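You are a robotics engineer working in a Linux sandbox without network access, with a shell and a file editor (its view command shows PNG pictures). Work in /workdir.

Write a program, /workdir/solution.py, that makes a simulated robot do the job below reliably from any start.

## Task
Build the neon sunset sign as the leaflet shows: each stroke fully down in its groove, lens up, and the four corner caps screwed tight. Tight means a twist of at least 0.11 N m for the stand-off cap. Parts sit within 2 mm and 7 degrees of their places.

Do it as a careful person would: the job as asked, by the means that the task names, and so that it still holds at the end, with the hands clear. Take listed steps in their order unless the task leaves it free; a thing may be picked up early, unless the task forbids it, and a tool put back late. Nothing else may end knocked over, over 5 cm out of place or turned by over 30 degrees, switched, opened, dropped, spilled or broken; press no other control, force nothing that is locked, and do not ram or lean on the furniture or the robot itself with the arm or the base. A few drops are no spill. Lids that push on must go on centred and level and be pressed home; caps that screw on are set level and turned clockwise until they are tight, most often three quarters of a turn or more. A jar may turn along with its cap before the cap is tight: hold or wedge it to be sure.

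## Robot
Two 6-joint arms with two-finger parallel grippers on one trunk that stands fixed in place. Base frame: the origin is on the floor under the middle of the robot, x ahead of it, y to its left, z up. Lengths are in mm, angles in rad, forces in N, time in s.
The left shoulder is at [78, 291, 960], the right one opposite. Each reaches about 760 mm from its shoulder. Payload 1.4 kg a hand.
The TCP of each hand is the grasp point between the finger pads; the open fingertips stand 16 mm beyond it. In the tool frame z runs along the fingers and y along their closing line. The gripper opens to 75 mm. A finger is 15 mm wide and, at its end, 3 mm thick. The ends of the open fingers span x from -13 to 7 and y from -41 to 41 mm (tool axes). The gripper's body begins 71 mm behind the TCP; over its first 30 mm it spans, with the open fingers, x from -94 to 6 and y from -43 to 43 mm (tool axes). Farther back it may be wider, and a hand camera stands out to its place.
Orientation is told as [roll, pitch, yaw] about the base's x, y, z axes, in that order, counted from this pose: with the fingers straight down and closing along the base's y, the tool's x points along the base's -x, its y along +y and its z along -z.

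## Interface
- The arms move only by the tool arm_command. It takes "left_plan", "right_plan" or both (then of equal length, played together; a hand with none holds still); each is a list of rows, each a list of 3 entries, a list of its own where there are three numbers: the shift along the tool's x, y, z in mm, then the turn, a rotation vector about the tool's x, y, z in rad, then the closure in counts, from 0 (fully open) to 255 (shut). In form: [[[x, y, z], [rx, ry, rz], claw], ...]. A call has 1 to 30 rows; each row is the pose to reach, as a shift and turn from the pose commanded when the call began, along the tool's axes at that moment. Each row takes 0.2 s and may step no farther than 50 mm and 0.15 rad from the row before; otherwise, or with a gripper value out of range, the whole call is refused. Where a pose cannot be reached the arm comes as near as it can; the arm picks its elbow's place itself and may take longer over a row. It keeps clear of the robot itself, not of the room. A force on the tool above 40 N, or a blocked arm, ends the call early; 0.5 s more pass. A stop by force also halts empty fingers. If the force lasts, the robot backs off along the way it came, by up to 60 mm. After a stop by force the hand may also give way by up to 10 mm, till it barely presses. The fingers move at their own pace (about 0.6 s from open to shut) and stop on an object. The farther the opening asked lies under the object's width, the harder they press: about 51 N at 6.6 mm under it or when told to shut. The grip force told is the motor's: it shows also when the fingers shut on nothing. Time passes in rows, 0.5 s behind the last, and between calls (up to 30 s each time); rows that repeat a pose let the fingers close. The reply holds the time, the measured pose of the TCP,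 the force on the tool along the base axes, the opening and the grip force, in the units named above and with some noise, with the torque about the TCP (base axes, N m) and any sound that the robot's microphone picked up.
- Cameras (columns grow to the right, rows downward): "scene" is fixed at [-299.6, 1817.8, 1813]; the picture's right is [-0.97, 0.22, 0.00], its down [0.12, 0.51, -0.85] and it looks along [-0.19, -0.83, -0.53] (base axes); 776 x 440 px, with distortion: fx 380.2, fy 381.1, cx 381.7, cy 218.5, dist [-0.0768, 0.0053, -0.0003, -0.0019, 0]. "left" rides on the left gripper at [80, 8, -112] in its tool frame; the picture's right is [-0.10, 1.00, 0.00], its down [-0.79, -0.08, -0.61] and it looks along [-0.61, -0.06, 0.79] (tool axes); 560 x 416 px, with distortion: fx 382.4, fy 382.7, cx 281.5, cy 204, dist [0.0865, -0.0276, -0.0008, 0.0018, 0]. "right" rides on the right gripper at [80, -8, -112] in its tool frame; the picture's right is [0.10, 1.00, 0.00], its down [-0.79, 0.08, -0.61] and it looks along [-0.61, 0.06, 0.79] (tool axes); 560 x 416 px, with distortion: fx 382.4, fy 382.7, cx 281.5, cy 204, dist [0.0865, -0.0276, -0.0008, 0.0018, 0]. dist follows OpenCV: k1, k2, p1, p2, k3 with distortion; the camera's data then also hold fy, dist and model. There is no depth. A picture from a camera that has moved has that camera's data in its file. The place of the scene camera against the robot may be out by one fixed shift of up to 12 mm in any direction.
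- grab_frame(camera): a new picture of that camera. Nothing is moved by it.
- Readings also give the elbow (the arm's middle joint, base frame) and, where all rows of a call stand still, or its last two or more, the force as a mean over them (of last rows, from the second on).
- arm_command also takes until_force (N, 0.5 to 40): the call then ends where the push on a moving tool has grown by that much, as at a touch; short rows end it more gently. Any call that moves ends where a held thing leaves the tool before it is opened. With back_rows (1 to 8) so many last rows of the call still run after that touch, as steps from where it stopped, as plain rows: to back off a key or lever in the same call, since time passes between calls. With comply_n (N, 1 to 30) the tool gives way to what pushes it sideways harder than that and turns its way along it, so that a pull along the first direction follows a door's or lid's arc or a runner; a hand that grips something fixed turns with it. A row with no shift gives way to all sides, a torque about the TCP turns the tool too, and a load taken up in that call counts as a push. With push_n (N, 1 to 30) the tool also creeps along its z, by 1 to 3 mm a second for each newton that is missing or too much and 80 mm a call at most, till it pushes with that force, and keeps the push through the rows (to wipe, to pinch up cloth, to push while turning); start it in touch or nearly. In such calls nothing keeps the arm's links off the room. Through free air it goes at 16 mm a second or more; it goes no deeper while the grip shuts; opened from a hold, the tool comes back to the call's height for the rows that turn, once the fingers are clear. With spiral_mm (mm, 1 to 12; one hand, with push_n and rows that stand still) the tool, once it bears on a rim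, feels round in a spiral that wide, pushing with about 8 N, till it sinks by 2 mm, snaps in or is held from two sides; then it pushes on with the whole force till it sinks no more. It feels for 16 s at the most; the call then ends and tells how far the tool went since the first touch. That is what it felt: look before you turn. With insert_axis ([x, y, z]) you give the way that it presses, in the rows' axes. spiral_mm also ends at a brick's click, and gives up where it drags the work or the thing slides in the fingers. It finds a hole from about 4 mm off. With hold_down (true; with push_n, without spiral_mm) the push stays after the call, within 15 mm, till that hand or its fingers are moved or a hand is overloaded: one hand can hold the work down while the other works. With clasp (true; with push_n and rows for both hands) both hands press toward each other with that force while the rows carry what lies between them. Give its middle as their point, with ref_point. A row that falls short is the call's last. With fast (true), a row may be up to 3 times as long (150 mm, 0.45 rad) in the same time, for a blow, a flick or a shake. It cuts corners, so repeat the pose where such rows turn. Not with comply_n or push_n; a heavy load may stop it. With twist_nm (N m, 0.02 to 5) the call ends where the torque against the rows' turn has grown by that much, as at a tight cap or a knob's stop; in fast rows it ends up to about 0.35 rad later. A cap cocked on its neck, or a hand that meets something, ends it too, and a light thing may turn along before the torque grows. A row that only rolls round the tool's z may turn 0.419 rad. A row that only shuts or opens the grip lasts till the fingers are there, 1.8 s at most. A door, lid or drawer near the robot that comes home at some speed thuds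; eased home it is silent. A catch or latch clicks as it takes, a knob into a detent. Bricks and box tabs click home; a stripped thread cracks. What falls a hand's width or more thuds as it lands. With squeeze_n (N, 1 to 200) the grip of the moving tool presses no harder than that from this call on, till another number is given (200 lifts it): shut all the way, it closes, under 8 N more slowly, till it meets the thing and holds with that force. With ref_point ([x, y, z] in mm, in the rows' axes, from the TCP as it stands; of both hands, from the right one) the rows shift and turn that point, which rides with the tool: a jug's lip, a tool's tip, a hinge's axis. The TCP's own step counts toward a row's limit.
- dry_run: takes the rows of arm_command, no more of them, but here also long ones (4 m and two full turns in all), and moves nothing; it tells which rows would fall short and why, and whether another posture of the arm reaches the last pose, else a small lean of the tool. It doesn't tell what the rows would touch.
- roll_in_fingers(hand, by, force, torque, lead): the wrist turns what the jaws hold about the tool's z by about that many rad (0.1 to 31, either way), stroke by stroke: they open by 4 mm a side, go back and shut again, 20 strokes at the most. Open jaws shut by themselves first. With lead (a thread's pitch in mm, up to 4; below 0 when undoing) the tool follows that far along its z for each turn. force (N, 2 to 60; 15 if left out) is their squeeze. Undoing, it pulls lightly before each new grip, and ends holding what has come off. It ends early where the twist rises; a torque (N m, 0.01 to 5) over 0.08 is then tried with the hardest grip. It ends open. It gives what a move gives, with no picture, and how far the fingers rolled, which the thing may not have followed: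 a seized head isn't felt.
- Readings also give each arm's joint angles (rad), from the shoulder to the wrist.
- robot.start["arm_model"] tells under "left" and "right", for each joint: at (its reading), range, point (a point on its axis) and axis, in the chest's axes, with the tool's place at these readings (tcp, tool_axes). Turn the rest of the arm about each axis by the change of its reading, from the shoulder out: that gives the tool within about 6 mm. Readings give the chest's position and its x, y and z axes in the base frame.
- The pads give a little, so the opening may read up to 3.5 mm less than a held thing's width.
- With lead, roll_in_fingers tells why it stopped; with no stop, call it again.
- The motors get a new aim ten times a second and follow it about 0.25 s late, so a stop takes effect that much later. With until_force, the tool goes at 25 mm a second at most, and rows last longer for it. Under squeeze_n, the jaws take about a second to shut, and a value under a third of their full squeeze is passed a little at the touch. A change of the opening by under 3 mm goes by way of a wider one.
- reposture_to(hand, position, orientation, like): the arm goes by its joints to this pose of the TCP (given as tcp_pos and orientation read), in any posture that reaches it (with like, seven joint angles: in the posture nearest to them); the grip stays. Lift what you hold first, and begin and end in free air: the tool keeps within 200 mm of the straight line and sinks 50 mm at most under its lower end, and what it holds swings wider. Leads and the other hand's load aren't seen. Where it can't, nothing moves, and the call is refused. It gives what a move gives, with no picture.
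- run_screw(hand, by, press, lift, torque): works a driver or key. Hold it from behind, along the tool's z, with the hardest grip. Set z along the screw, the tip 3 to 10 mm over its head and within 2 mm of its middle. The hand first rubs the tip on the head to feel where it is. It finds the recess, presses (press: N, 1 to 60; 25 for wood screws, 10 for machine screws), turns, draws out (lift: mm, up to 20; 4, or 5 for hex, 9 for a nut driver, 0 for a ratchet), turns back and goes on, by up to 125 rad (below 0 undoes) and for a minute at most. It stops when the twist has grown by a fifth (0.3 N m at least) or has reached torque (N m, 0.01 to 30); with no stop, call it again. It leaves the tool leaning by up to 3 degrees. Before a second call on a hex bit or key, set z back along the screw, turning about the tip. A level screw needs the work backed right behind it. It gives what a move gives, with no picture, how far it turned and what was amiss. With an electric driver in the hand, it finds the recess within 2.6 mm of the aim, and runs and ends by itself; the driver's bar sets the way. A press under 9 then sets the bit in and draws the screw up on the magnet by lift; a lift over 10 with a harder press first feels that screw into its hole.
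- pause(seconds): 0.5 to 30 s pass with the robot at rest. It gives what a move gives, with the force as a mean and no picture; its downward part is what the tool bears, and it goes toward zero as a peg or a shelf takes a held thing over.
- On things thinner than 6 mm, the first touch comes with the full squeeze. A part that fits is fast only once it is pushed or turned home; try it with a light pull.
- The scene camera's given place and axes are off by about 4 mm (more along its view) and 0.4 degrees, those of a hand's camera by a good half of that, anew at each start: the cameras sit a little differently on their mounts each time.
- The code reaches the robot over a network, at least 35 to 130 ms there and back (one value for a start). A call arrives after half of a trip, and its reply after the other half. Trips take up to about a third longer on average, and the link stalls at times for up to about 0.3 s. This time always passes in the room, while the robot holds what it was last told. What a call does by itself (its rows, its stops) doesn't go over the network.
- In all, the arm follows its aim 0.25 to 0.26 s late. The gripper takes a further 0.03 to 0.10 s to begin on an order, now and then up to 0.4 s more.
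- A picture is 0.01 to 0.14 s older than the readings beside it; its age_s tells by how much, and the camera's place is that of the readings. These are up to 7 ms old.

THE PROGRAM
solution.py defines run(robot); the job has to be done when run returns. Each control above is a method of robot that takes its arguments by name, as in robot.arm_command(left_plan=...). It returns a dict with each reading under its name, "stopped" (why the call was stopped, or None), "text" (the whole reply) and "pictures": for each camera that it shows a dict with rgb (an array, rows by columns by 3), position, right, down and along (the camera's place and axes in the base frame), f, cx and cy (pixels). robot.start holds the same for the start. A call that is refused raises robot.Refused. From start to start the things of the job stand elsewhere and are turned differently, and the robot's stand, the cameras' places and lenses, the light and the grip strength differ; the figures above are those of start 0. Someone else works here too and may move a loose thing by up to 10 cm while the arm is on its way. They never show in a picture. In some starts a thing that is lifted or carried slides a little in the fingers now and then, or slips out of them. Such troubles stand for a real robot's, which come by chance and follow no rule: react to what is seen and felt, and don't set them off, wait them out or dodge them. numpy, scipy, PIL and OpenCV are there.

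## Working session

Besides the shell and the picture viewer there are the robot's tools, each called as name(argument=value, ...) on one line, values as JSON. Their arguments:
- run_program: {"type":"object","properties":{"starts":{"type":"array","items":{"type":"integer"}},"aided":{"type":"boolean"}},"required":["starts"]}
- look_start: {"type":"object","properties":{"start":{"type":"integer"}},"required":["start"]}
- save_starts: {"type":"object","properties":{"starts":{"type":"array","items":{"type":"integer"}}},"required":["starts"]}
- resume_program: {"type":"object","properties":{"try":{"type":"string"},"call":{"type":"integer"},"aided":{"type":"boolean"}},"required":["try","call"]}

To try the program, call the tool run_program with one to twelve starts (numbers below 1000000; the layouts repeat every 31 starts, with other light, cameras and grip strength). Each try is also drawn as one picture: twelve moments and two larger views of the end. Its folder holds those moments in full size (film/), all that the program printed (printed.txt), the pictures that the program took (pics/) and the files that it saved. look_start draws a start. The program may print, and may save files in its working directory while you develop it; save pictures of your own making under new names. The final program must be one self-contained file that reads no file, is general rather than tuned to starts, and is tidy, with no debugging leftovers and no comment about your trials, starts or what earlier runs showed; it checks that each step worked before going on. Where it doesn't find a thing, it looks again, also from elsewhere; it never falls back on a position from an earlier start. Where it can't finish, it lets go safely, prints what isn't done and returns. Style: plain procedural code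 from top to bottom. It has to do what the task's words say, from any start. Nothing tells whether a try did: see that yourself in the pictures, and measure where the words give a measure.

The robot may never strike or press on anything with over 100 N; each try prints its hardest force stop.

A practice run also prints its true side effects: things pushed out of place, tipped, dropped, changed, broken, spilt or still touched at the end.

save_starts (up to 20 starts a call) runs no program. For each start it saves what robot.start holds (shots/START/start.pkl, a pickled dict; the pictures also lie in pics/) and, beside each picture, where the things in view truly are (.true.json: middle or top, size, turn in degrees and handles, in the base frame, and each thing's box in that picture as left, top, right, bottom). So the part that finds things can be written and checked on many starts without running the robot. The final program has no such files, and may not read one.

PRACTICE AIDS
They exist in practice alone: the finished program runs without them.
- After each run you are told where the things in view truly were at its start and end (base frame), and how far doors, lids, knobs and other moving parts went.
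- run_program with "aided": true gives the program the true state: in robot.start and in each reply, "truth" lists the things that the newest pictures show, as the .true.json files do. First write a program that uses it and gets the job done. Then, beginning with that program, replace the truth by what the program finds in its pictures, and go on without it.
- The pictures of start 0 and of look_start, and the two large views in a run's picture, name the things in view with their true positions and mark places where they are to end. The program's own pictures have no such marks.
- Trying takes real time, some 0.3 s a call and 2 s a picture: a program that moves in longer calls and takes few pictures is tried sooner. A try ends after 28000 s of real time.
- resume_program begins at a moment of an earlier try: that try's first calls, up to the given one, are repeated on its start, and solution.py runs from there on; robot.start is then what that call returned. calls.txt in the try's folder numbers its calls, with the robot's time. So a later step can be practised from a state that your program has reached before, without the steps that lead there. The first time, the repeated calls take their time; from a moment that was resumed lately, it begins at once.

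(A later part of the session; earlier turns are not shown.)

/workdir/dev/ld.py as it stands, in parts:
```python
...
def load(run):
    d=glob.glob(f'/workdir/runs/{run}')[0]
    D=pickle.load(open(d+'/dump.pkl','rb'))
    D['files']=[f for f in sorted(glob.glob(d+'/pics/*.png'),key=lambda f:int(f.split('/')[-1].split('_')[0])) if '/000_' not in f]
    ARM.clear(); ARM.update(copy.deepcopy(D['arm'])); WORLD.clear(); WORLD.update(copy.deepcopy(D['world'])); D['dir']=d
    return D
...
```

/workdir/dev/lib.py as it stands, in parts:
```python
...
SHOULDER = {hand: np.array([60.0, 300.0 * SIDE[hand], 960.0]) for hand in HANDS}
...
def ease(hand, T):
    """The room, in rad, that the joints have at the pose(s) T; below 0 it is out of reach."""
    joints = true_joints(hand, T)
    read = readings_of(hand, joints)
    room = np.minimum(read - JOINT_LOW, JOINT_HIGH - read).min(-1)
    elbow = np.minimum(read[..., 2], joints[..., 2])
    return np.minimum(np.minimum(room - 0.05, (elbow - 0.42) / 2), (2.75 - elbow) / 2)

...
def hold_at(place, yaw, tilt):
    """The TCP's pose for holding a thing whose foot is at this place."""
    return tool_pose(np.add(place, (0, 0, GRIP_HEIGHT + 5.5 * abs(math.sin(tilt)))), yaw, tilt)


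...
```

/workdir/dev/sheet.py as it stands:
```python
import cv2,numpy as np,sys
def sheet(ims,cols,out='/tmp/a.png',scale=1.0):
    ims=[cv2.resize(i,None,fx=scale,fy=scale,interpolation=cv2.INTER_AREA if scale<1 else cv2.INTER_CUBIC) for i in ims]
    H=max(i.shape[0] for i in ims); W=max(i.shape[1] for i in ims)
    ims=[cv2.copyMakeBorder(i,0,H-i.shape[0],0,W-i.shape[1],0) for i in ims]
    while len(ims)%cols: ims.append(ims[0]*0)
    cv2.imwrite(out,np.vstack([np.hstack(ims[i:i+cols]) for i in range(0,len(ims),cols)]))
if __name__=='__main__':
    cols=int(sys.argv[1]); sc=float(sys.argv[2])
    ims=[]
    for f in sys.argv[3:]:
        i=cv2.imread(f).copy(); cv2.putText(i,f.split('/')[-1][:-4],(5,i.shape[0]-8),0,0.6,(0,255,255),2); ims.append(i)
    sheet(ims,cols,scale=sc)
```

```bash
cd /workdir/dev; cat src/p7_work.py src/p8_main.py src/dbg.py; cat ld.py
```

```text
# ---------------------------------------------------------------- looking again

def known(kind):
    return [thing for thing in WORLD['things'] if thing['kind'] == kind]


def forget(thing):
    WORLD['things'] = [other for other in WORLD['things'] if other is not thing]


def nearer_hand(point):
    return min(HANDS, key=lambda hand: norm(point - SHOULDER[hand]))


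def visit(hand, T):
    """A view from this pose, with the other arm out of the way."""
    park(OTHER[hand])
    travel(hand, T, SHUT)
    return look(hand)


def views_of(point, distance):
    """Views of a point, one after the other, from ever other sides."""
    first = nearer_hand(point)
    for hand, roll, tilt in ((first, 0, 0), (first, 60, 10), (OTHER[first], 0, 10), (first, -60, 10)):
        T = view_pose(hand, point, distance, roll * SIDE[hand], tilt)
        if T is not None:
            yield visit(hand, T)


def loose_pixels(view):
    """The free pixels less those of the grooves, the studs and all that sits in or on them."""
    board, mask = WORLD['board'], view['free'].copy()
    for groove, (kind, *_) in enumerate(GROOVES):
        if groove in WORLD['filled']:
            mask[silhouette(view, kind, board @ seat_of(groove), 3) > 0] = 0
    for stud in WORLD['capped']:
        mask[silhouette(view, 'cap', pose(stud_place(stud) + [0, 0, 2]), 5) > 0] = 0
    return mask


def without_grooves(view, mask):
    """A mask less the empty grooves, whose floors look like white strokes."""
    mask = mask.copy()
    for groove, (kind, *_) in enumerate(GROOVES):
        pixels = project(view, apply(WORLD['board'] @ seat_of(groove), MESHES[kind][:, [1, 9]] + [0, 0, 1]))
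        if groove not in WORLD['filled'] and at_pixels(view['free'], pixels).any():
            cv2.polylines(mask, [np.int32(pixels[:, 0]), np.int32(pixels[:, 1])], False, 0, 3)
            cv2.fillPoly(mask, [np.int32(np.vstack([pixels[:, 0], pixels[::-1, 1]]))], 0)
    return mask


def take_in(view, kind):
    """Notes a thing of this kind that the view shows and that isn't known yet; True if there is one."""
    mask, beside_board = loose_pixels(view), off_board(view)
    loose = dict(view, free=without_grooves(view, mask) if COLOUR_OF[kind] == 'white' else mask)
    kinds = [other for other, colour in COLOUR_OF.items() if colour == COLOUR_OF[kind]]
    fits = (find_things(loose, kinds, TABLE_Z, lambda place: on_open_table(place) and beside_board(place))
            + find_things(loose, kinds, BOARD_Z, lambda place: not beside_board(place)))
    log('  take_in', kind, [(f['kind'], f['pose'][:3, 3].round().tolist(), round(float(f['score']), 2)) for f in fits])  #DBG
    new = [fit for fit in fits if fit['kind'] == kind and fit['score'] > 0.42
           and all(norm((fit['pose'] - thing['pose'])[:2, 3]) > 13 for thing in known(kind))]
    if new:
        T = max(new, key=lambda fit: fit['score'])['pose']
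        on_board = T[2, 3] > TABLE_Z + 15
        WORLD['things'].append(new_thing(kind, levelled(T, BOARD_Z - 2 if on_board else TABLE_Z), askew=on_board))
    return bool(new)


def search(kind, near):
    """Looks for a missing thing, first near a place and then all over the table."""
    log('SEARCH', kind, near)  #DBG
    if any(take_in(view, kind) for view in views_of(near, 270)):
        return True
    poses = [(hand, polar_pose(hand, *spot)) for hand in HANDS for spot in SURVEY]
    poses.sort(key=lambda entry: (entry[0] != nearer_hand(near), norm(entry[1][:2, 3] - near[:2]) // 150))
    return any(take_in(visit(hand, T), kind) for hand, T in poses)


def see_board(view, near, hidden=0):
    """Measures where the board lies as this hand sees it in this posture; False if it isn't seen."""
    board, about = WORLD['board'], pose((near[0], near[1], BOARD_Z))
    view = dict(view, free=view['free'] & (1 - hidden))
    fit = fit_board(view, inverse(view['camera']) @ board,
                    stiffness=stiffness_about(board, about, (3, 3, 1.0, 0.004, 0.004, 0.02)))
    if fit:  #DBG
        d = inverse(about) @ view['camera'] @ fit['relative'] @ inverse(board) @ about  #DBG
        log('  board', d[:3, 3], np.degrees(turn_of(d)), fit['hits'], fit['share'])  #DBG
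    if not fit or fit['hits'] < 35 or fit['share'] < 0.52:
        return False
    WORLD['board'] = view['camera'] @ fit['relative']
    return True


def find_board(view, hidden=0):
    """Finds the board anew after it has moved."""
    board = WORLD['board']
    fit = search_board(dict(view, free=view['free'] & (1 - hidden)), board[:2, 3], 120,
                       yaw_of(board) + np.radians(np.arange(-30, 31, 3)))
    log('  find_board', fit and (fit['hits'], fit['share'], (view['camera'] @ fit['relative'])[:3, 3]))  #DBG
    if fit:
        WORLD['board'] = levelled(view['camera'] @ fit['relative'], BOARD_Z)
    return fit is not None


# ---------------------------------------------------------------- picking up and putting down

def holding(hand):
    held = ARM[hand]['held']
    return held is not None and -4.5 < ARM[hand]['width'] - GRASPS[held['kind']]['width'][held['grasp']] < 3


def held_pose(hand):
    return tool(hand) @ ARM[hand]['held']['grip']


def held_pixels(view):
    held = ARM[view['hand']]['held']
    return silhouette(view, held['kind'], held_pose(view['hand']), 4) if held else 0


def refit(view, thing):
    """Corrects a thing's pose from close by; False if it isn't there."""
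    stiffness = np.diag(1 / np.square([30, 30, 0.05, 0.003, 0.003, 0.001 if thing['kind'] == 'cap' else 1.0]))
    fit = fit_thing(view, thing['kind'], thing['pose'], stiffness, (10, 7, 5, 3, 2))
    if fit:  #DBG
        log('  refit', thing['kind'], (fit['pose'] - thing['pose'])[:3, 3], math.degrees(wrap(yaw_of(fit['pose']) - yaw_of(thing['pose']))), fit['hits'], fit['share'], overlap(view, thing['kind'], fit['pose']))  #DBG
    if not fit or fit['share'] < 0.35:
        return False
    thing['pose'] = fit['pose']
    return True


def see_grip(view, spread=(2, 2, 0.03, 0.001, 0.001, 0.05)):
    """Measures how the held thing lies in the fingers."""
    hand, held = view['hand'], ARM[view['hand']]['held']
    fit = fit_thing(view, held['kind'], held_pose(hand), np.diag(1 / np.square(spread)), (7, 5, 3, 2, 2))
    if fit:  #DBG
        d = inverse(held_pose(hand)) @ fit['pose']  #DBG
        log('  grip', d[:3, 3], np.degrees(turn_of(d)), fit['hits'], fit['share'])  #DBG
    if fit and fit['share'] > 0.3:
        held['grip'] = inverse(tool(hand)) @ fit['pose']


def let_go(hand, room):
    unload(hand)
    set_grip(hand, ARM[hand]['width'] + room)
    ARM[hand]['held'] = None
    rise(hand, 38)


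def find_dropped(hand):
    """Looks for the thing that this hand has lost."""
    kind, below = ARM[hand]['held']['kind'], apply(tool(hand), TIP) * [1, 1, 0] + [0, 0, TABLE_Z + 15]
    log('DROPPED', kind, below, ARM[hand]['width'])  #DBG
    ARM[hand]['held'] = None
    set_grip(hand, ARM[hand]['width'] + PICK_ROOM)
    rise(hand, 30)
    search(kind, below)


def pick(plan):
    """Takes a thing as planned; False, with what is known brought up to date, where that fails."""
    hand, thing, grasp = plan['hand'], plan['thing'], plan['grasp']
    kind, planned, (degrees, wider, _) = thing['kind'], thing['pose'], SKEWS[plan['skew']]
    table, hold = GRASPS[kind], skewed(kind, grasp, degrees)
    park(OTHER[hand])
    travel(hand, within_reach(hand, raised(planned @ hold, 40)), claw_for(table['width'][grasp] + PICK_ROOM + wider))
    view = look(hand)
    if not refit(view, thing):
        forget(thing)
        if not take_in(view, kind):
            search(kind, planned[:3, 3])
        return False
    if norm((thing['pose'] - planned)[:3, 3]) > 12 or abs(wrap(yaw_of(thing['pose']) - yaw_of(planned))) > 0.25:
        return False
    settle(hand, raised(thing['pose'] @ hold, 14), 2.0, 4, 0.02, 2)
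    refit(look(hand), thing)
    if settle(hand, thing['pose'] @ hold, 1.3, 1.0, 0.02) or norm(miss_of(hand, thing['pose'] @ hold)[0]) < 4:
        set_grip(hand, 0, squeeze_n=200)
    aligned = thing['pose'] @ hold @ inverse(table['pose'][grasp])
    ARM[hand]['held'] = dict(thing, grasp=grasp, grip=inverse(tool(hand)) @ aligned)
    log('closed', ARM[hand]['width'], WORLD['reply'][hand + '_grasp_force'])  #DBG
    if not holding(hand):
        blame(thing, hand, grasp)
        let_go(hand, max(PICK_ROOM, table['width'][grasp] + PICK_ROOM - ARM[hand]['width']))
        return False
    forget(thing)
    see_grip(look(hand), (3 + wider / 4, 3 + wider / 4, 0.03, 0.001, 0.001, 0.08))
    return True


def carry(hand, T):
    """Brings the held thing to the pose T; False, after a search for it, if it is lost on the way."""
    for _ in range(2):
        if travel(hand, within_reach(hand, T @ inverse(ARM[hand]['held']['grip']))) or not holding(hand):
            break
    if not holding(hand):
        find_dropped(hand)
    return holding(hand)


def put_down(hand, place):
    """Sets the held thing down on the table."""
    held = ARM[hand]['held']
    if not carry(hand, raised(place, 8)):
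        return
    see_grip(look(hand))
    goal = place @ inverse(held['grip'])
    sideways = (corrected(hand, goal) - goal)[:3, 3] * [1, 1, 0]
    for depth in (6, 10):
        drive(hand, [shifted(goal, sideways - [0, 0, share * depth]) for share in (0.4, 0.8, 1, 1)])
        if held_pose(hand)[2, 3] < TABLE_Z + 1.2:
            break
    log('DOWN', held['kind'], (held_pose(hand) - place)[:3, 3])  #DBG
    thing = dict(held, pose=levelled(held_pose(hand), TABLE_Z), askew=False, moves=held['moves'] + 1)
    let_go(hand, PICK_ROOM)
    WORLD['things'].append(thing)


def set_aside(hand, finish):
    """Puts the held thing on a free place from where it can be taken to its goal afresh."""
    held = ARM[hand]['held']
    blame(held, hand, held['grasp'])
    costs = GRASPS[held['kind']]['cost']
    first = {other: np.where((np.arange(len(costs)) == held['grasp']) & (other == hand), 0, np.inf) for other in HANDS}
    plan = staging_plan(held, first, {other: finish[other] + costs + held['troubles'][other] for other in HANDS})
    plan = plan or staging_plan(held, first, first)
    put_down(hand, plan['place'] if plan else held['pose'])


def fetch(kind, finish):
    """Gets a thing into a hand that can bring it to its goal; the hand, or None."""
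    for _ in range(9):
        if not known(kind) and not search(kind, WORLD['board'][:3, 3]):
            return None
        plan = plan_for(known(kind), finish)
        log('PLAN', kind, plan and (plan['hand'], round(plan['cost'], 1), plan['thing']['pose'][:3, 3].round().tolist(), 'tilt', round(math.degrees(TILTS[plan['grasp'] % len(TILTS)])), 'skew', int(plan['skew']), plan['place'][:2, 3].tolist() if 'place' in plan else ''))  #DBG
        if plan is None:
            return None
        if pick(plan):
            if 'place' not in plan:
                return plan['hand']
            put_down(plan['hand'], plan['place'])
    return None


def hover(hand, goal):
    """Carries the held thing over a place on the board, goal(), and measures both; False if that fails."""
    WORLD['board'] = levelled(WORLD['board'], BOARD_Z)
    for height in (0, 70, 0, 130, 0):
        if not carry(hand, raised(goal(), height)):
            return False
        view = look(hand)
        see_grip(view)
        if height:
            find_board(view, held_pixels(view))
        elif see_board(view, goal()[:3, 3], held_pixels(view)):
            return True
    return True


# ---------------------------------------------------------------- setting a stroke in

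PRESS = 11.0


def press_in(hand, seat, lead, tilt):
    """From above its groove, works a stroke's lead in and then lowers the rest; True if it went down."""
    grip, frame = ARM[hand]['held']['grip'], seat @ lead

    def lead_place():
        log('  I', off_lead(hand, frame, lead))  #DBG
        return apply(inverse(frame) @ held_pose(hand), lead[:3, 3])

    def path(steps):
        return [seat @ led_in(lead, along + bias[0], across + bias[1], -press, share * tilt) @ inverse(grip)
                for along, across, press, share in steps]

    # The arm rests some millimetres off its aim, and it takes about five more to make it push.
    bias = apply(inverse(frame) @ aim(hand) @ grip, lead[:3, 3]) - lead_place()
    drive(hand, path([(-2.5, 0, -4, 1), (-2.5, 0, 1, 1), (-2.5, 0, 1, 1)]))
    bias += 0.8 * ([-2.5, 0, 0] - lead_place())
    drive(hand, path([(-2.5, 0, share * PRESS, 1) for share in (0.4, 0.7, 1, 1)]))
    place = lead_place()
    if place[2] > 2.2:
        bias += 0.6 * ([-2.5, 0, 0] - place)
        side = -np.sign(place[1]) or 1
        drive(hand, path([(-2.5, side * across, PRESS, 1) for across in (3, 5.5, 7.5, 3, -1, -4, -6, -8, -3, 1, 4, 0)]))
        lead_place()  #DBG
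    drive(hand, path([(along, across, PRESS + 1, 1) for along, across in
                      ((1, 0), (3, 4), (4.5, 5), (6, -1), (7, -5), (8, -4), (8, 2))]))
    lowest = lead_place()[2]
    drive(hand, path([(8, across, PRESS + 2, share) for across, share in
                      ((4, 0.85), (0, 0.7), (-4, 0.55), (-3, 0.45), (3, 0.35), (4, 0.25), (-2, 0.12), (-4, 0), (3, 0))]))
    for _ in range(2):
        lead_place()  #DBG
        drive(hand, path([(along, across, PRESS + 3, 0) for along, across in
                          ((4, 7), (-2, 6), (-5, 0), (-1, -7), (6, -6), (8, 0), (2, 0))]))
        height = lead_place()[2]
        if height < 1.9 or height < min(lowest + 1.5, 3.0):
            return holding(hand)
    return False


def seat_offset(view, groove):
    """How far a stroke appears from its seat at the most; None where the view doesn't tell."""
    kind, seat = GROOVES[groove][0], seat_of(groove)
    if not see_board(view, (WORLD['board'] @ seat)[:3, 3], silhouette(view, kind, WORLD['board'] @ seat, 7)):
        return None
    T, line = WORLD['board'] @ seat, MESHES[kind][:, 5]
    fit = fit_thing(view, kind, T, np.diag(1 / np.square([5, 5, 0.02, 0.001, 0.001, 0.2])), (8, 5, 3, 2), sunk=True)
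    offset = norm(apply(fit['pose'], line) - apply(T, line)).max() if fit and fit['share'] > 0.3 else np.inf
    log('  offset', groove, offset, fit and (fit['hits'], round(fit['share'], 2)), true_near(T[:3, 3]))  #DBG
    return offset


def side_views(hand, groove):
    """Views of a groove from its sides, where a stroke's height shows."""
    seat, maps, poses = WORLD['board'] @ seat_of(groove), height_maps(), []
    for yaw in yaw_of(seat) + np.radians([90, -90, 65, -65, 115, -115, 40, -40, 140, -140]):
        for tilt in np.radians([15, 25]):
            T = tool_pose(seat[:3, 3] + [-12 * math.cos(yaw), -12 * math.sin(yaw), 62], yaw, tilt)
            if ease(hand, T) > 0.03 and clearance(maps, T, hand_points(hand, 40)) > 15:
                poses.append((3 * abs(math.cos(yaw - yaw_of(seat))) + norm(turn_of(inverse(tool(hand)) @ T)), yaw, T))
                break
    while poses:
        _, yaw, T = min(poses, key=lambda entry: entry[0])
        poses = [entry for entry in poses if abs(wrap(entry[1] - yaw)) > 0.6]
        travel(hand, T, claw_for(50))
        yield look(hand)
    yield from views_of(seat[:3, 3], 220)


def is_seated(hand, groove):
    """Looks from up to four sides whether a stroke is down in its groove."""
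    offsets = []
    for count, view in enumerate(side_views(hand, groove)):
        offset = seat_offset(view, groove)
        offsets += [] if offset is None else [offset]
        if offsets and (offsets[0] < 1.4 or len(offsets) > 1 and max(offsets) < 2.0):
            return True
        if len(offsets) == 3 or count == 3 or len(offsets) == 2 and min(offsets) > 2.5:
            break
    return not offsets or np.median(offsets) < 2.0


def try_groove(hand, groove):
    """Tries the two best ways into a groove with the held stroke; True if it is down."""
    held, ways = ARM[hand]['held'], seat_ways(groove)
    costs = way_costs(hand, groove, inverse(held['grip'])[None], GRASPS[held['kind']]['width'][[held['grasp']]],
                      height_maps())[:, 0]
    for _ in range(2):
        seat, lead, tilt, _ = ways[np.argmin(costs)]
        log('WAY', groove, round(math.degrees(yaw_of(lead))), round(math.degrees(tilt)), costs.min(), 'elbow', ARM[hand]['joints'][2])  #DBG
        costs[np.argmin(costs)] += 1.2
        if not hover(hand, lambda: WORLD['board'] @ seat @ led_in(lead, -2.5, 0, 11, tilt)):
            return False
        if press_in(hand, WORLD['board'] @ seat, lead, tilt):
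            return True
        log('NOT DOWN')  #DBG
        unload(hand)
    return False


def build_stroke(groove):
    kind = GROOVES[groove][0]
    for _ in range(4):
        maps = height_maps()
        finish = {hand: groove_costs(hand, groove, maps) for hand in HANDS}
        hand = fetch(kind, finish)
        if hand is None:
            return False
        if try_groove(hand, groove):
            let_go(hand, RELEASE_ROOM)
            if is_seated(hand, groove):
                WORLD['filled'].add(groove)
                return True
            log('NOT SEATED', groove)  #DBG
            seat = WORLD['board'] @ seat_of(groove)
            if not any(take_in(view, kind) for view in views_of(seat[:3, 3], 220)):
                WORLD['things'].append(new_thing(kind, raised(seat, 2.4), askew=True))
        elif holding(hand):
            set_aside(hand, finish)
    return False


# ---------------------------------------------------------------- screwing a cap on

CAP_OPENING = 2 * CAP_RADIUS + 8
TIGHT_TWIST = 0.17


def press_on(hand, stud, heading):
    """Brings the held cap down over a stud; True if the stud went into it."""
    held = ARM[hand]['held']

    def goal(x, y, height):
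        return flat_pose(*stud_place(stud) + [x, y, height], heading - heading_of(inverse(held['grip'])))

    def cap_place():
        log('  C', held_pose(hand)[:3, 3] - stud_place(stud))  #DBG
        return held_pose(hand)[:3, 3] - stud_place(stud)

    def path(steps):
        return [goal(x + bias[0], y + bias[1], height) @ inverse(held['grip']) for x, y, height in steps]

    for _ in range(3):
        if not hover(hand, lambda: goal(0, 0, STUD_HEIGHT + 11)):
            return False
        bias = (aim(hand) @ held['grip'] - held_pose(hand))[:3, 3]
        drive(hand, path([(0, 0, STUD_HEIGHT + height) for height in (4, -1, -1)]))
        bias -= 0.8 * cap_place()
        drive(hand, path([(0, 0, STUD_HEIGHT - share * PRESS) for share in (0.4, 0.7, 1, 1)]))
        for radius in (4.5, 6, 7.5, None):
            place = cap_place()
            if place[2] < STUD_HEIGHT - 2.5:
                drive(hand, path([(x, y, -6) for x, y in ((3, 0), (0, 3), (-3, 0), (0, -3), (0, 0))]))
                cap_place()  #DBG
                return holding(hand)
            if radius:
                bias -= 0.6 * place
                drive(hand, path([(radius * math.cos(angle), radius * math.sin(angle), STUD_HEIGHT - PRESS)
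                                  for angle in np.arange(12) * math.pi / 5] + [(0, 0, STUD_HEIGHT - PRESS)]))
        unload(hand)
    return False


def tighten(hand, stud):
    """Turns a cap, stroke by stroke, until two strokes running have met the twist of a tight one."""
    way = turning_way(hand, stud, height_maps())
    if way is None:
        return False
    first, last = way['middle'] + way['sweep'] / 2, way['middle'] - way['sweep'] / 2
    log('TURNING', stud, hand, np.degrees([way['tilt'], way['sweep']]))  #DBG

    def hold(heading):
        return hold_at(stud_place(stud) + [0, 0, 3], heading, way['tilt'])

    def heading():
        return way['middle'] + wrap(heading_of(tool(hand)) - way['middle'])

    def arc_to(end, step):
        return [hold(angle) for angle in np.linspace(heading(), end, math.ceil(abs(end - heading()) / step) + 2)[1:]]

    total, stops, misses, unseen = 0.0, 0, 0, np.inf
    travel(hand, within_reach(hand, raised(hold(first), 25)), claw_for(CAP_OPENING + 4))
    while stops < 2 and total < 14 * math.pi and misses < 4:
        if unseen > 7:
            view, unseen = look(hand), 0
            see_board(view, stud_place(stud), silhouette(view, 'cap', pose(stud_place(stud) + [0, 0, 3]), 6))
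            log('  cap', true_near(stud_place(stud)))  #DBG
        anchor(hand)
        settle(hand, hold(first), 2.5, 3.5, 0.1, 2)
        set_grip(hand, 0, squeeze_n=35)
        start, gripped = heading(), ARM[hand]['width'] > 2 * CAP_RADIUS - 5
        ran = gripped and drive(hand, arc_to(last, 0.13), twist_nm=TIGHT_TWIST)
        angle, gripped = start - heading(), ARM[hand]['width'] > 2 * CAP_RADIUS - 5
        log('TURN', ran, math.degrees(angle), math.degrees(total), miss_of(hand, hold(heading()))[0], ARM[hand]['width'], WORLD['reply'][hand + '_grasp_force'])  #DBG
        total, unseen = total + angle, unseen + angle
        stops = 0 if ran or not gripped else stops + 1 if angle < 0.6 else 1
        set_grip(hand, CAP_OPENING)
        if not gripped:
            misses, unseen = misses + 1, np.inf
            rise(hand, 25)
            travel(hand, within_reach(hand, raised(hold(first), 25)))
        elif stops < 2:
            drive(hand, arc_to(first, 0.28), fast=True)
    rise(hand, 38)
    return stops == 2


def cap_height(view, stud):
    """How high a cap's foot stands over the board; None if no cap is seen on the stud."""
    see_board(view, stud_place(stud), silhouette(view, 'cap', pose(stud_place(stud) + [0, 0, 3]), 6))
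    fit = fit_thing(view, 'cap', pose(stud_place(stud) + [0, 0, 2.5]),
                    np.diag(1 / np.square([0.03, 0.03, 10, 0.001, 0.001, 0.001])), (8, 5, 3, 2))
    log('  cap height', fit and (fit['pose'][2, 3] - stud_place(stud)[2], fit['share']), true_near(stud_place(stud)))  #DBG
    return fit['pose'][2, 3] - stud_place(stud)[2] if fit and fit['share'] > 0.3 else None


def build_cap(stud):
    for _ in range(4):
        maps = height_maps()
        finish = {hand: stud_costs(hand, stud, maps) for hand in HANDS}
        hand = fetch('cap', finish)
        if hand is None:
            return False
        if press_on(hand, stud, turning_way(hand, stud, maps)['middle']):
            let_go(hand, RELEASE_ROOM + 3)
            cap_height(look(hand), stud)  #DBG
            tight = tighten(hand, stud)
            cap_height(look(hand), stud)
            WORLD['capped'].add(stud)
            return tight
        if holding(hand):
            set_aside(hand, finish)
    return False


# ---------------------------------------------------------------- the job

def work(robot):
    begin(robot)
    survey()
    undone = []
    for groove, (kind, *_) in enumerate(GROOVES):
        log('GROOVE', groove, kind)  #DBG
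        if not build_stroke(groove):
            undone.append(kind)
            log('FAILED', groove)  #DBG
    for stud in sorted(range(len(STUDS)), key=lambda stud: -stud_place(stud)[0]):
        log('STUD', stud)  #DBG
        if not build_cap(stud):
            undone.append('cap')
            log('FAILED cap', stud)  #DBG
    for hand in HANDS:
        park(hand)
    print('Not done: ' + ', '.join(undone) if undone else 'The sign is built.')


def run(robot):
    try:  #DBG
        work(robot)
    finally:  #DBG
        dump()  #DBG

import pickle, time, copy  #DBG
VIEWS = []  #DBG
TRACE = []  #DBG
def log(*a):  #DBG
    line = ' '.join(str(x) for x in ['[%.0f c%d v%d]' % (WORLD.get('time', 0), WORLD.get('calls', 0), len(VIEWS) - 1)] + [np.round(x, 2).tolist() if isinstance(x, (np.ndarray, float, np.floating)) else x for x in a])  #DBG
    open('log.txt', 'a').write(line + '\n')  #DBG
def trace(tag, reply, plans):  #DBG
    TRACE.append((tag, {k: v for k, v in reply.items() if k not in ('pictures', 'truth')}, {h: ARM[h]['aim'].copy() for h in HANDS}))  #DBG
    WORLD['calls'] = WORLD.get('calls', 0) + 1  #DBG
    extra = [l for l in reply['text'].split('\n') if l and not l.startswith(('left_', 'right_', 'chest', 't:')) and 'joints allow' not in l]  #DBG
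    if extra: log('TEXT', *extra)  #DBG
def snapshot():  #DBG
    return copy.deepcopy(dict(arm=ARM, world={k: v for k, v in WORLD.items() if k not in ('robot', 'table', 'unseen', 'fixtures', 'misses', 'reply', 'truth', 'views')}))  #DBG
def keep_view(view, picture):  #DBG
    WORLD['calls'] = WORLD.get('calls', 0) + 1  #DBG
    view['n'] = len(VIEWS)  #DBG
    s = snapshot()  #DBG
    for h in HANDS: s['arm'][h]['sights'] = [0] * len(s['arm'][h]['sights'])  #DBG
    VIEWS.append(dict(hand=view['hand'], joints=view['joints'], width=view['width'], picture={k: v for k, v in picture.items() if k != 'rgb'}, state=s, truth=WORLD.get('truth')))  #DBG
def dump():  #DBG
    pickle.dump(dict(views=VIEWS, trace=TRACE, arm=ARM, world={k: v for k, v in WORLD.items() if k not in ('robot', 'views')}), open('dump.pkl', 'wb'))  #DBG
def off_seat(T, groove, board=None):  #DBG
    d = inverse((WORLD['board'] if board is None else board) @ seat_of(groove)) @ T  #DBG
    if d[0, 0] < 0: d = pose(turn=(0, 0, math.pi)) @ d  #DBG
    return np.r_[d[:3, 3], np.degrees(turn_of(d))]  #DBG
def true_near(place):  #DBG
    things = [t for t in WORLD.get('truth') or [] if 'board' not in t['name']]  #DBG
    t = min(things, key=lambda t: norm(np.array(t['centre']) - place), default=None)  #DBG
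    return t and (t['name'], t['centre'], t.get('yaw'), t.get('tilt'), t.get('foot_top_z'))  #DBG
def off_lead(hand, frame, lead):  #DBG
    d = inverse(frame) @ held_pose(hand) @ lead  #DBG
    return np.r_[d[:3, 3], np.degrees(turn_of(d))].round(1)  #DBG
import lib,glob,pickle,cv2,numpy as np,json,re,copy
from lib import *
from sheet import sheet
np.set_printoptions(linewidth=200,suppress=True)
lib.log=lambda *a: print(*[np.round(x, 2).tolist() if isinstance(x, (np.ndarray, float, np.floating)) else x for x in a])
def load(run):
    d=glob.glob(f'/workdir/runs/{run}')[0]
    D=pickle.load(open(d+'/dump.pkl','rb'))
    D['files']=[f for f in sorted(glob.glob(d+'/pics/*.png'),key=lambda f:int(f.split('/')[-1].split('_')[0])) if '/000_' not in f]
    ARM.clear(); ARM.update(copy.deepcopy(D['arm'])); WORLD.clear(); WORLD.update(copy.deepcopy(D['world'])); D['dir']=d
    return D
def getview(D,i,final=False):
    v=D['views'][i]; pic=dict(v['picture']); pic['rgb']=cv2.imread(D['files'][i])[...,::-1]
    if not final:
        s=copy.deepcopy(v['state']); ARM.update(s['arm']); WORLD.update(s['world'])
    w=make_view(v['hand'],pic,v['joints'],v['width']); w['n']=i
    return w
def bgr(view): return view['rgb'][...,::-1].copy()
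def crop(view,c,r,z,gamma=1.0):
    M=np.array([[z,0,-z*(c[0]-r[0])],[0,z,-z*(c[1]-r[1])]],float)
    im=cv2.warpAffine(bgr(view),M,(int(2*r[0]*z),int(2*r[1]*z)),flags=cv2.INTER_CUBIC)
    im=(255*(im/255.)**gamma).astype(np.uint8)
    return im,lambda p:(np.asarray(p)-np.array(c)+r)*z
def dots(im,P,col=(0,255,255),r=1):
    for p in np.reshape(P,(-1,2)):
        if abs(p).max()<5000: cv2.circle(im,(int(p[0]*8),int(p[1]*8)),int(r*8),col,-1,cv2.LINE_AA,3)
def draw(im,v,kind,T,f=lambda p:p,col=(0,255,255),r=1,sunk=False):
    rel=inverse(v['camera'])@T; p,d,a,b=(SUNK_CREASES if sunk else CREASES)[kind].transpose(1,0,2); s=inverse(rel)[:3,3]-p
    dots(im,f(to_pixels(v,apply(rel,p[((a*s).sum(1)>0)!=((b*s).sum(1)>0)]))),col,r)
KN={'neon sun':'sun','neon ray':'ray','neon hull':'hull','neon mainsail':'mainsail','neon jib':'jib','long neon wave':'long wave','short neon wave':'short wave','neon gull':'gull','stand-off cap':'cap'}
def truth(s):
    th={}
    for c in ['scene','left','right']:
        for t in json.load(open(f'/workdir/shots/{int(s)%31}/pics/000_{c}.true.json'))['things']: th[(t['name'],tuple(t['centre']))]=t
    return list(th.values())
def show(D,idx,cols=4,scale=0.85,zoom=None):
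    ims=[]
    for i in idx:
        im=cv2.imread(D['files'][i])
        if zoom: im=cv2.resize(im[max(0,150-zoom*3//4):150+zoom*3//4,280-zoom:280+zoom],None,fx=280/zoom,fy=280/zoom,interpolation=cv2.INTER_CUBIC)
        cv2.putText(im,'v%d'%i,(5,im.shape[0]-8),0,0.7,(0,255,255),2); ims.append(im)
    sheet(ims,cols,scale=scale)
```

```bash
cd /workdir; ls runs | tail -12; ls runs/016_start7; ls runs/016_start7/film; head -60 runs/016_start7/log.txt | cut -c1-220; cat dev/ins.py
```

```text
014_start25
014_start9
015_start0
015_start24
015_start25
015_start9
016_start0
016_start2
016_start4
016_start5
016_start6
016_start7
calls.txt
dump.pkl
film
film.png
log.txt
pics
printed.txt
solution.py
00_0s.png
01_51s.png
02_89s.png
03_155s.png
04_252s.png
05_395s.png
06_544s.png
07_744s.png
08_920s.png
09_1132s.png
10_1328s.png
11_1577s.png
[12 c8 v2] board left (313, np.float64(0.89)) [500.85, -40.69]
[14 c10 v3] board left (403, np.float64(0.93)) [498.06, -54.33]
[16 c12 v4] board left (802, np.float64(0.95)) [494.45, -56.2]
[27 c20 v8] board left (573, np.float64(0.95)) [491.04, -57.3]
[30 c22 v9] board left (402, np.float64(0.9)) [490.27, -58.01]
[33 c24 v10] board left (307, np.float64(0.87)) [486.83, -60.51]
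[35 c26 v11] board left (626, np.float64(0.95)) [487.23, -59.99]
[38 c28 v12] board left (624, np.float64(0.91)) [486.43, -61.21]
[41 c30 v13] board left (328, np.float64(0.97)) [486.47, -60.49]
[45 c32 v14] board left (501, np.float64(0.93)) [485.44, -61.55]
[56 c39 v17] board right (567, np.float64(0.9)) [483.19, -64.35]
[58 c41 v18] board right (644, np.float64(0.97)) [484.66, -63.21]
[60 c43 v19] board right (640, np.float64(0.97)) [485.39, -62.91]
[71 c51 v23] board right (580, np.float64(0.94)) [484.4, -64.11]
[74 c53 v24] board right (455, np.float64(0.9)) [484.64, -64.01]
[76 c55 v25] board right (238, np.float64(0.79)) [485.14, -64.22]
[79 c57 v26] board right (606, np.float64(0.97)) [485.02, -64.11]
[82 c59 v27] board right (643, np.float64(0.91)) [485.05, -64.07]
[85 c61 v28] board right (396, np.float64(0.97)) [484.84, -64.63]
[89 c63 v29] board right (572, np.float64(0.93)) [484.87, -64.65]
[93 c64 v29] things [('cap', [280.0, -209.0], 0.81, 4), ('cap', [281.0, -324.0], 0.8, 2), ('cap', [305.0, 23.0], 0.82, 6), ('cap', [311.0, -169.0], 0.84, 4), ('gull', [592.0, 159.0], 0.8, 5), ('gull', [704.0, -339.0], 0.
[93 c64 v29] errors [0.4, 0.48, 0.22, -0.69, 0.02, -0.57, -0.03, -0.78, 0.79, 0.48, -0.18, -0.61, -1.34, 0.02, 0.12, -0.0, -0.3, 0.12, -1.39] [-0.47, 0.36, 0.13, -0.2, -0.13, -0.46, 0.04, 0.78, -0.18, 0.6, 0.25, -0.99, -
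[93 c64 v29] GROOVE 0 sun
[93 c64 v29] PLAN sun ('left', np.float64(1.7), [538.0, 292.0, 740.0], 'tilt', 22, 'skew', 0, '')
[103 c66 v30]   refit sun [2.51, 0.1, 0.02] -0.15 99 0.91 (np.float64(0.9206174200661521), np.float64(0.9981033665244191))
[103 c66 v30]   settle [0.02, 0.48, -30.0] [0.53, 0.21, -0.14]
[104 c67 v30]   settle [-1.98, 0.19, -4.06] [0.21, 0.43, -0.09]
[106 c68 v30]   settle [0.64, -0.51, 1.36] [-0.04, -0.05, -0.08]
[106 c69 v31]   refit sun [0.06, -0.05, 0.01] -0.05 70 0.74 (np.float64(0.884395813510942), np.float64(0.8401777299044029))
[106 c69 v31]   settle [0.7, -0.55, -12.63] [0.0, -0.07, -0.13]
[107 c70 v31]   settle [0.06, -0.75, -2.67] [0.0, -0.06, -0.13]
[108 c71 v31]   settle [0.27, -0.67, 0.06] [-0.03, -0.27, -0.1]
[109 c72 v31] closed 8.1 54.7
[109 c73 v32]   grip [0.55, 0.25, 0.0] [-0.0, 0.0, 0.41] 50 0.71
[109 c73 v32] WAY 0 130 9 0.71 elbow 1.37
[115 c75 v33]   grip [0.89, -0.05, 0.0] [-0.0, -0.01, -0.06] 48 0.7
[115 c75 v33]   board [-1.3, -1.79, 0.26] [-0.22, 0.03, -0.14] 355 0.82
[115 c75 v33]   I [1.0, -0.7, 19.0, 0.2, 8.5, 0.5]
[116 c76 v33]   I [-2.2, 0.7, 5.3, -0.1, 8.7, 0.1]
[118 c77 v33]   I [-1.1, -1.1, 2.4, -0.4, 8.5, 0.1]
[120 c78 v33]   I [-1.3, -1.8, 2.6, -1.0, 8.3, 0.2]
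[122 c79 v33]   I [1.9, -1.6, 2.5, -0.8, 9.4, -0.2]
[125 c80 v33]   I [2.0, -1.1, 1.6, -1.0, 0.9, -0.2]
[127 c81 v33]   I [0.3, -1.5, 1.5, -0.4, -0.2, -0.2]
[133 c86 v34]   board [1.02, 0.82, -0.19] [0.27, -0.12, -0.08] 297 0.92
[133 c86 v34]   offset 0 0.83 (81, np.float64(0.73)) ('neon sun', [480.0, 6.0, 774.0], -90.0, 0, [766.0, 781.0])
[133 c86 v34] GROOVE 1 ray
[133 c86 v34] PLAN ray ('left', np.float64(1.0), [290.0, -92.0, 740.0], 'tilt', 8, 'skew', 0, '')
[136 c88 v35]   refit ray [-1.32, -1.45, -0.0] 0.44 50 1.0 (np.float64(0.9536507936507936), np.float64(1.0))
[136 c88 v35]   settle [-1.71, -0.44, -30.75] [0.33, 0.27, 0.42]
[138 c89 v35]   settle [-0.78, 1.61, -4.21] [0.49, 0.33, 0.21]
[139 c90 v35]   settle [-1.29, -0.16, -0.57] [0.04, 0.08, -0.01]
[139 c91 v36]   refit ray [0.08, -0.21, -0.0] 0.06 42 0.84 (np.float64(0.9218085106382978), np.float64(1.0))
[139 c91 v36]   settle [-1.22, -0.38, -14.57] [0.02, 0.09, 0.05]
[140 c92 v36]   settle [-0.55, -0.89, -2.61] [0.0, 0.04, -0.01]
[141 c93 v36]   settle [-0.87, -0.55, 0.1] [-0.07, 0.0, -0.02]
[142 c94 v36] closed 6.8 54.8
[142 c95 v37]   grip [0.07, -0.0, 0.0] [-0.0, 0.0, 0.45] 19 0.95
[142 c95 v37] WAY 1 0 9 0.77 elbow 1.31
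[146 c97 v38]   grip [-0.07, 0.37, 0.0] [0.0, 0.0, -2.15] 20 0.95
import sys,re,glob,ast,collections
from lib import GROOVES
runs=sorted(glob.glob('/workdir/runs/%s_start*'%sys.argv[1]))
only=sys.argv[2] if len(sys.argv)>2 else 'stat'
stat=collections.defaultdict(lambda:[0,0,0])
for r in runs:
    cur=None;out=[]
    for l in open(r+'/log.txt'):
        m=re.match(r'\[(\d+) c(\d+) v(-?\d+)\] (.*)',l); t,c,v,x=m.groups(); x=x.strip()
        if x.startswith('WAY'):
            p=x.split(); cur=dict(s=r.split('start')[1],t=t,g=int(p[1]),lead=p[2],tilt=p[3],elbow=p[6],I=[],res='?',off=[],board=None,grip=None,v=None); out.append(cur)
        elif cur is None: continue
        elif x.startswith('I '): cur['I'].append(ast.literal_eval(x[2:])); cur['v']=v
        elif x.startswith('board') and not cur['I']: cur['board']=x.split()[-2:]
        elif x.startswith('grip') and not cur['I']: cur['grip']=x.split()[-2:]
        elif x.startswith('NOT DOWN'): cur['res']='NOTDOWN'; cur=None
        elif x.startswith('offset'):
            cur['off'].append(x.split()[2]); cur['true']=re.findall(r'\[([\d.]+), ([\d.]+)\]\)$',x); cur['res']='ok'
        elif x.startswith('NOT SEATED'): cur['res']='NOTSEATED'; cur=None
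        elif x.startswith(('GROOVE','STUD')): cur=None
    for o in out:
        k=GROOVES[o['g']][0]; stat[(k,o['lead'])][['ok','NOTDOWN','NOTSEATED'].index(o['res']) if o['res']!='?' else 1]+=1
        tr=o.get('true') and o['true'][0]
        bad=tr and (float(tr[1])>781.5)
        if only=='all' or only=='bad' and (o['res']!='ok' or bad) or only==k:
            print(o['s'],'t'+o['t'],'v%s'%o['v'],k[:6],o['lead'],o['tilt'],'e'+o['elbow'],o['res'],tr or '',','.join(o['off']),'b',*(o['board'] or []),'g',*(o['grip'] or []),'|',' '.join('%.0f,%.0f,%.1f'%tuple(i[:3]) for j,i in enumerate(o['I']) if j and i!=o['I'][j-1]))
if only=='stat':
    for k in sorted(stat): print(k,stat[k])
```

View /workdir/start0/pics/000_scene.png

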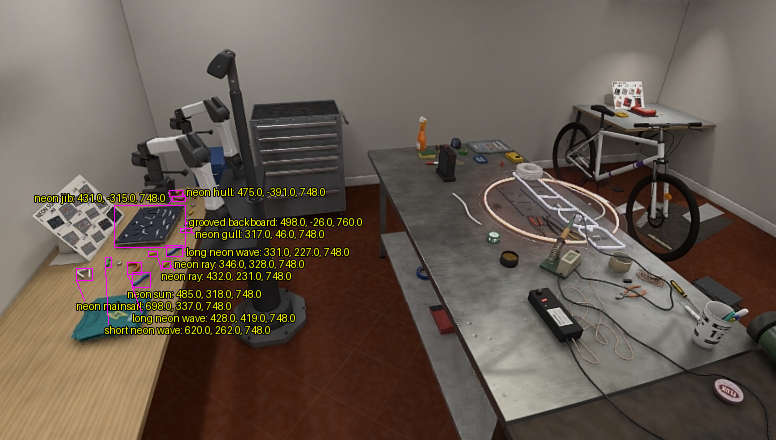

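```bash
cd /workdir/dev; for s in 0 2 4 5 6 7; do echo "== $s"; grep -E "STUD|  C |cap height|TURNING|FAILED cap" ../runs/016_start$s/log.txt | sed -E 's/^\[[0-9]+ c[0-9]+ v[0-9]+\] +//; s/np.float64//g; s/stand-off //' | awk '{ if ($1=="STUD") printf "\n"; printf "%s | ", $0 }' | sed -E 's/C \[/[/g; s/([0-9]\.[0-9])[0-9]+/\1/g' | cut -c1-520; echo; done
cat > t.py <<'E'
from ld import *
D=load('016_start7')
for r in (400,440,470,490,510,530,545,560):
    place=np.array([*(SHOULDER['left'][:2]+r*np.array([math.cos(-0.3),math.sin(-0.3)])),770])
    yaws=-0.3+np.radians(np.arange(-120,121,4)); out=[]
    for tilt in np.radians([0,4,8,15,22]):
        poses=np.array([hold_at(place+[0,0,3],y,tilt) for y in yaws]); out.append(int((ease('left',poses)>0.04).sum()*4))
    print(r,out)
E
python t.py
```

```text
== 0

STUD 2 | [-1.1, 0.1, 12.2] | [0.6, -0.4, 9.5] | [4.2, -1.5, 10.0] | [4.0, 0.8, 9.6] | [1.9, 0.7, 9.6] | [-0.6, -0.4, 13.1] | [-0.7, 0.1, 10.0] | [4.7, -1.9, 10.6] | [4.7, -0.7, 10.6] | [2.1, -0.3, 10.5] | [-1.6, -0.8, 11.7] | [-1.6, -0.1, 9.7] | [-2.0, -0.7, 5.8] | [-1.7, -0.5, 5.5] | cap height ((1.8), (0.3)) ('cap', [606.0, 155.0, 782.0], -116.0, 0, [775.0, 789.0]) | TURNING 2 left [46.0, 64.0] | cap height ((0.3), (0.1)) ('cap', [621.0, 149.0, 779.0], 161.0, 0, [772.0, 786.0]) | FAILED cap 2 | 
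STUD 3 | [0.2, -0.1, 12.9] | [-0.6, -0.0, 1.5] | [1.1, 0.8, 0.1] | cap height ((2.5), (0.8)) ('cap', [544.0, -128.0, 778.0], -6.0, 0, [771.0, 785.0]) | TURNING 3 right [8.0, 148.9] | cap height ((-0.2), (0.4)) ('cap', [542.0, -128.0, 778.0], 48.0, 0, [771.0, 785.0]) | FAILED cap 3 | 
STUD 0 | [-0.3, -0.2, 9.5] | [0.2, 0.4, 3.0] | [0.3, 0.2, 2.9] | cap height ((3.1), (0.7)) ('long neon wave', [446.0, 146.0, 774.0], -107.0, 0, [766.0, 781.0]) | TURNING 0 left [0.0, 148.9] | cap height ((-0.4), (0.7)) ('long neon wave', [446.0, 146.0, 774.0], -107.0, 0, [766.0, 781.0]) | 
STUD 1 | FAILED cap 1 | 

== 2

STUD 2 | [-8.2, 1.4, 1.3] | [-22.2, 6.1, -21.9] | [-0.7, -0.4, -9.6] | cap height None ('cap', [611.0, 136.0, 747.0], 76.0, 0, [740.0, 754.0]) | TURNING 2 left [50.0, 72.0] | cap height ((2.9), (0.0)) ('neon gull', [571.0, 102.0, 774.0], -84.0, 0, [766.0, 781.0]) | FAILED cap 2 | 
STUD 3 | [12.8, 1.5, 6.0] | [-0.8, -0.0, -6.3] | [0.5, 1.7, -6.3] | cap height ((4.5), (0.1)) ('cap', [617.0, -173.0, 747.0], -38.0, 0, [740.0, 754.0]) | TURNING 3 right [29.0, 148.9] | cap height ((-1.5), (0.1)) ('neon mainsail', [519.0, -128.0, 774.0], -92.0, 0, [766.0, 781.0]) | FAILED cap 3 | 
STUD 0 | [-1.7, -1.1, 13.2] | [-2.3, -0.4, 12.2] | [0.7, 0.7, 8.0] | [0.3, 1.3, 8.6] | [0.4, 1.3, 8.2] | [-1.2, -1.6, 4.6] | [-1.0, -1.2, 3.6] | [-0.6, -0.8, 2.7] | cap height ((3.5), (0.4)) ('long neon wave', [413.0, 91.0, 774.0], -91.0, 0, [766.0, 781.0]) | TURNING 0 right [22.0, 148.9] | cap height None ('long neon wave', [415.0, 95.0, 774.0], -91.0, 0, [766.0, 781.0]) | FAILED cap 0 | 
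STUD 1 | [-0.6, 0.3, 11.3] | [-1.0, -0.2, 3.2] | [-1.0, -0.2, 2.7] | cap height ((0.8), (0.7)) ('long neon wave', [411.0, -104.0, 774.0], -91.0, 0, [766.0, 781.0]) | TURNING 1 right [0.0, 148.9] | cap height ((-0.8), (0.9)) ('cap', [368.0, -155.0, 778.0], 161.0, 0, [771.0, 785.0]) | 

== 4

STUD 3 | [-0.0, 0.1, 11.7] | [-0.4, -0.3, 7.6] | [-0.9, -0.4, 4.8] | [-0.6, -0.3, 3.9] | cap height ((3.3), (0.5)) ('neon mainsail', [469.0, -211.0, 774.0], -86.0, 0, [766.0, 781.0]) | TURNING 3 right [8.0, 148.9] | cap height ((-1.3), (0.4)) ('neon mainsail', [469.0, -211.0, 774.0], -86.0, 0, [766.0, 781.0]) | 
STUD 2 | [0.7, 1.2, 10.1] | [-0.1, 0.4, 4.5] | [-0.0, 0.2, 4.2] | cap height ((3.3), (0.7)) ('neon ray', [447.0, 23.0, 775.0], -136.0, 90, [771.0, 779.0]) | TURNING 2 left [8.0, 132.0] | cap height ((-0.5), (0.6)) ('neon ray', [447.0, 21.0, 775.0], -137.0, 90, [771.0, 779.0]) | 
STUD 1 | [0.0, -0.7, 10.7] | [-0.6, -0.1, 4.0] | [-0.6, -0.3, 3.9] | cap height ((3.7), (0.5)) ('long neon wave', [360.0, -199.0, 774.0], -86.0, 0, [766.0, 781.0]) | TURNING 1 right [0.0, 148.9] | cap height ((-1.2), (1.0)) ('long neon wave', [359.0, -198.0, 774.0], -86.0, 0, [766.0, 781.0]) | 
STUD 0 | [0.2, 0.5, 11.2] | [0.5, 1.3, 9.6] | [1.0, 1.1, 9.8] | [0.2, 1.5, 9.7] | [0.1, 1.5, 9.8] | [1.3, 1.1, 11.6] | [0.6, 0.9, 9.5] | [0.4, 1.0, 9.8] | [0.6, 0.9, 9.6] | [0.5, 0.8, 9.6] | [-0.2, -1.4, 10.8] | [-0.6, -0.8, 4.6] | [-0.5, -0.8, 4.3] | cap height ((4.2), (0.3)) ('long neon wave', [347.0, 2.0, 774.0], 93.0, 0, [766.0, 781.0]) | TURNING 0 right [0.0, 148.9] | cap height ((-0.4), (0.8)) ('long neon wave', [346.0, 1.0, 774.0], 94.0, 0, [766.0, 781.0]) | 

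== 5

STUD 3 | [-1.3, -0.7, 10.9] | [0.1, 0.1, 6.5] | [-0.2, -0.6, 3.7] | cap height ((5.0), (0.5)) ('cap', [491.0, -199.0, 782.0], 150.0, 0, [775.0, 789.0]) | TURNING 3 right [0.0, 148.9] | cap height ((-0.8), (1.0)) ('cap', [489.0, -199.0, 778.0], 3.0, 0, [771.0, 785.0]) | 
STUD 2 | [-1.3, 0.9, 11.1] | [-1.3, 1.1, 9.0] | [0.3, 1.8, 4.1] | [0.7, 2.1, 4.2] | cap height ((3.6), (0.7)) ('cap', [469.0, 106.0, 782.0], -136.0, 0, [775.0, 789.0]) | TURNING 2 left [29.0, 108.0] | cap height ((-0.2), (0.6)) ('neon gull', [453.0, 67.0, 774.0], -78.0, 0, [766.0, 781.0]) | 
STUD 1 | FAILED cap 1 | 
STUD 0 | FAILED cap 0 | 

== 6

STUD 3 | [0.0, 1.4, 11.5] | [1.2, -0.6, 7.1] | [0.4, -0.2, 3.3] | cap height ((3.7), (0.9)) ('neon mainsail', [571.0, -222.0, 774.0], -88.0, 0, [766.0, 781.0]) | TURNING 3 right [35.0, 136.0] | cap height ((0.9), (0.1)) ('neon mainsail', [586.0, -217.0, 774.0], -85.0, 0, [766.0, 781.0]) | FAILED cap 3 | 
STUD 2 | [-0.4, -0.5, 11.1] | [0.2, 0.0, 8.5] | [1.6, -2.0, 5.5] | [2.4, -1.2, 4.7] | cap height ((3.7), (0.7)) ('neon gull', [612.0, 17.0, 774.0], -77.0, 0, [766.0, 781.0]) | TURNING 2 left [46.0, 76.0] | cap height ((5.5), (0.1)) ('neon gull', [617.0, 18.0, 774.0], -78.0, 0, [766.0, 781.0]) | 
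STUD 1 | [-0.3, 0.2, 9.8] | [0.2, -0.3, 3.3] | [0.2, -0.2, 2.8] | cap height ((4.6), (0.4)) ('long neon wave', [481.0, -204.0, 774.0], 94.0, 0, [766.0, 781.0]) | TURNING 1 right [0.0, 148.9] | cap height ((-0.2), (0.9)) ('long neon wave', [478.0, -203.0, 774.0], 93.0, 0, [766.0, 781.0]) | 
STUD 0 | [-0.9, 0.6, 8.9] | [-1.2, 0.8, 3.7] | [-1.0, 1.0, 3.2] | cap height ((3.1), (0.8)) ('long neon wave', [466.0, -3.0, 774.0], 93.0, 0, [766.0, 781.0]) | TURNING 0 left [0.0, 148.9] | cap height ((-0.9), (0.6)) ('long neon wave', [467.0, -4.0, 774.0], 93.0, 0, [766.0, 781.0]) | 

== 7

STUD 2 | [-0.8, 0.3, 11.9] | [-0.7, 0.1, 4.3] | [-0.3, 0.2, 3.7] | cap height ((3.9), (0.7)) ('cap', [583.0, 93.0, 782.0], 99.0, 0, [775.0, 789.0]) | TURNING 2 left [46.0, 68.0] | cap height None ('cap', [579.0, 95.0, 778.0], 100.0, 0, [771.0, 785.0]) | 
STUD 3 | [2.2, -0.5, 14.7] | [0.9, -0.2, 8.5] | [1.5, -0.3, 8.8] | [2.9, -0.2, 9.1] | [2.5, 0.3, 9.3] | [-4.1, -0.8, 8.6] | [-0.2, 0.0, 8.0] | [-0.1, 1.0, 4.1] | [-0.1, 0.8, 3.2] | cap height ((4.1), (0.9)) ('cap', [582.0, -211.0, 782.0], -69.0, 0, [775.0, 789.0]) | TURNING 3 right [15.0, 148.9] | cap height ((-0.2), (0.4)) ('cap', [583.0, -211.0, 778.0], -70.0, 0, [771.0, 785.0]) | 
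STUD 0 | [-1.7, 1.6, 10.9] | [-1.1, 0.6, 9.0] | [-0.0, -0.3, 9.0] | [0.7, -0.8, 9.1] | [1.6, -1.3, 9.2] | [-0.2, -0.0, 11.3] | [-0.6, 0.1, 6.3] | [-0.4, 1.1, 4.0] | cap height ((3.2), (0.8)) ('long neon wave', [413.0, 40.0, 774.0], 90.0, 0, [766.0, 781.0]) | TURNING 0 left [0.0, 148.9] | cap height ((-0.7), (0.9)) ('long neon wave', [413.0, 40.0, 774.0], 90.0, 0, [766.0, 781.0]) | 
STUD 1 | [-0.0, 0.0, 12.1] | [-0.5, -0.5, 3.9] | [-0.6, -0.2, 3.9] | cap height ((2.6), (0.7)) ('long neon wave', [415.0, -160.0, 774.0], 91.0, 0, [766.0, 781.0]) | TURNING 1 right [0.0, 148.9] | cap height ((-1.0), (1.0)) ('long neon wave', [415.0, -159.0, 774.0], 90.0, 0, [766.0, 781.0]) | 

400 [236, 232, 228, 224, 216]
440 [236, 232, 228, 224, 216]
470 [236, 232, 228, 224, 216]
490 [168, 232, 228, 224, 216]
510 [96, 132, 228, 224, 204]
530 [40, 36, 0, 160, 168]
545 [4, 0, 0, 76, 140]
560 [0, 0, 0, 0, 100]
```

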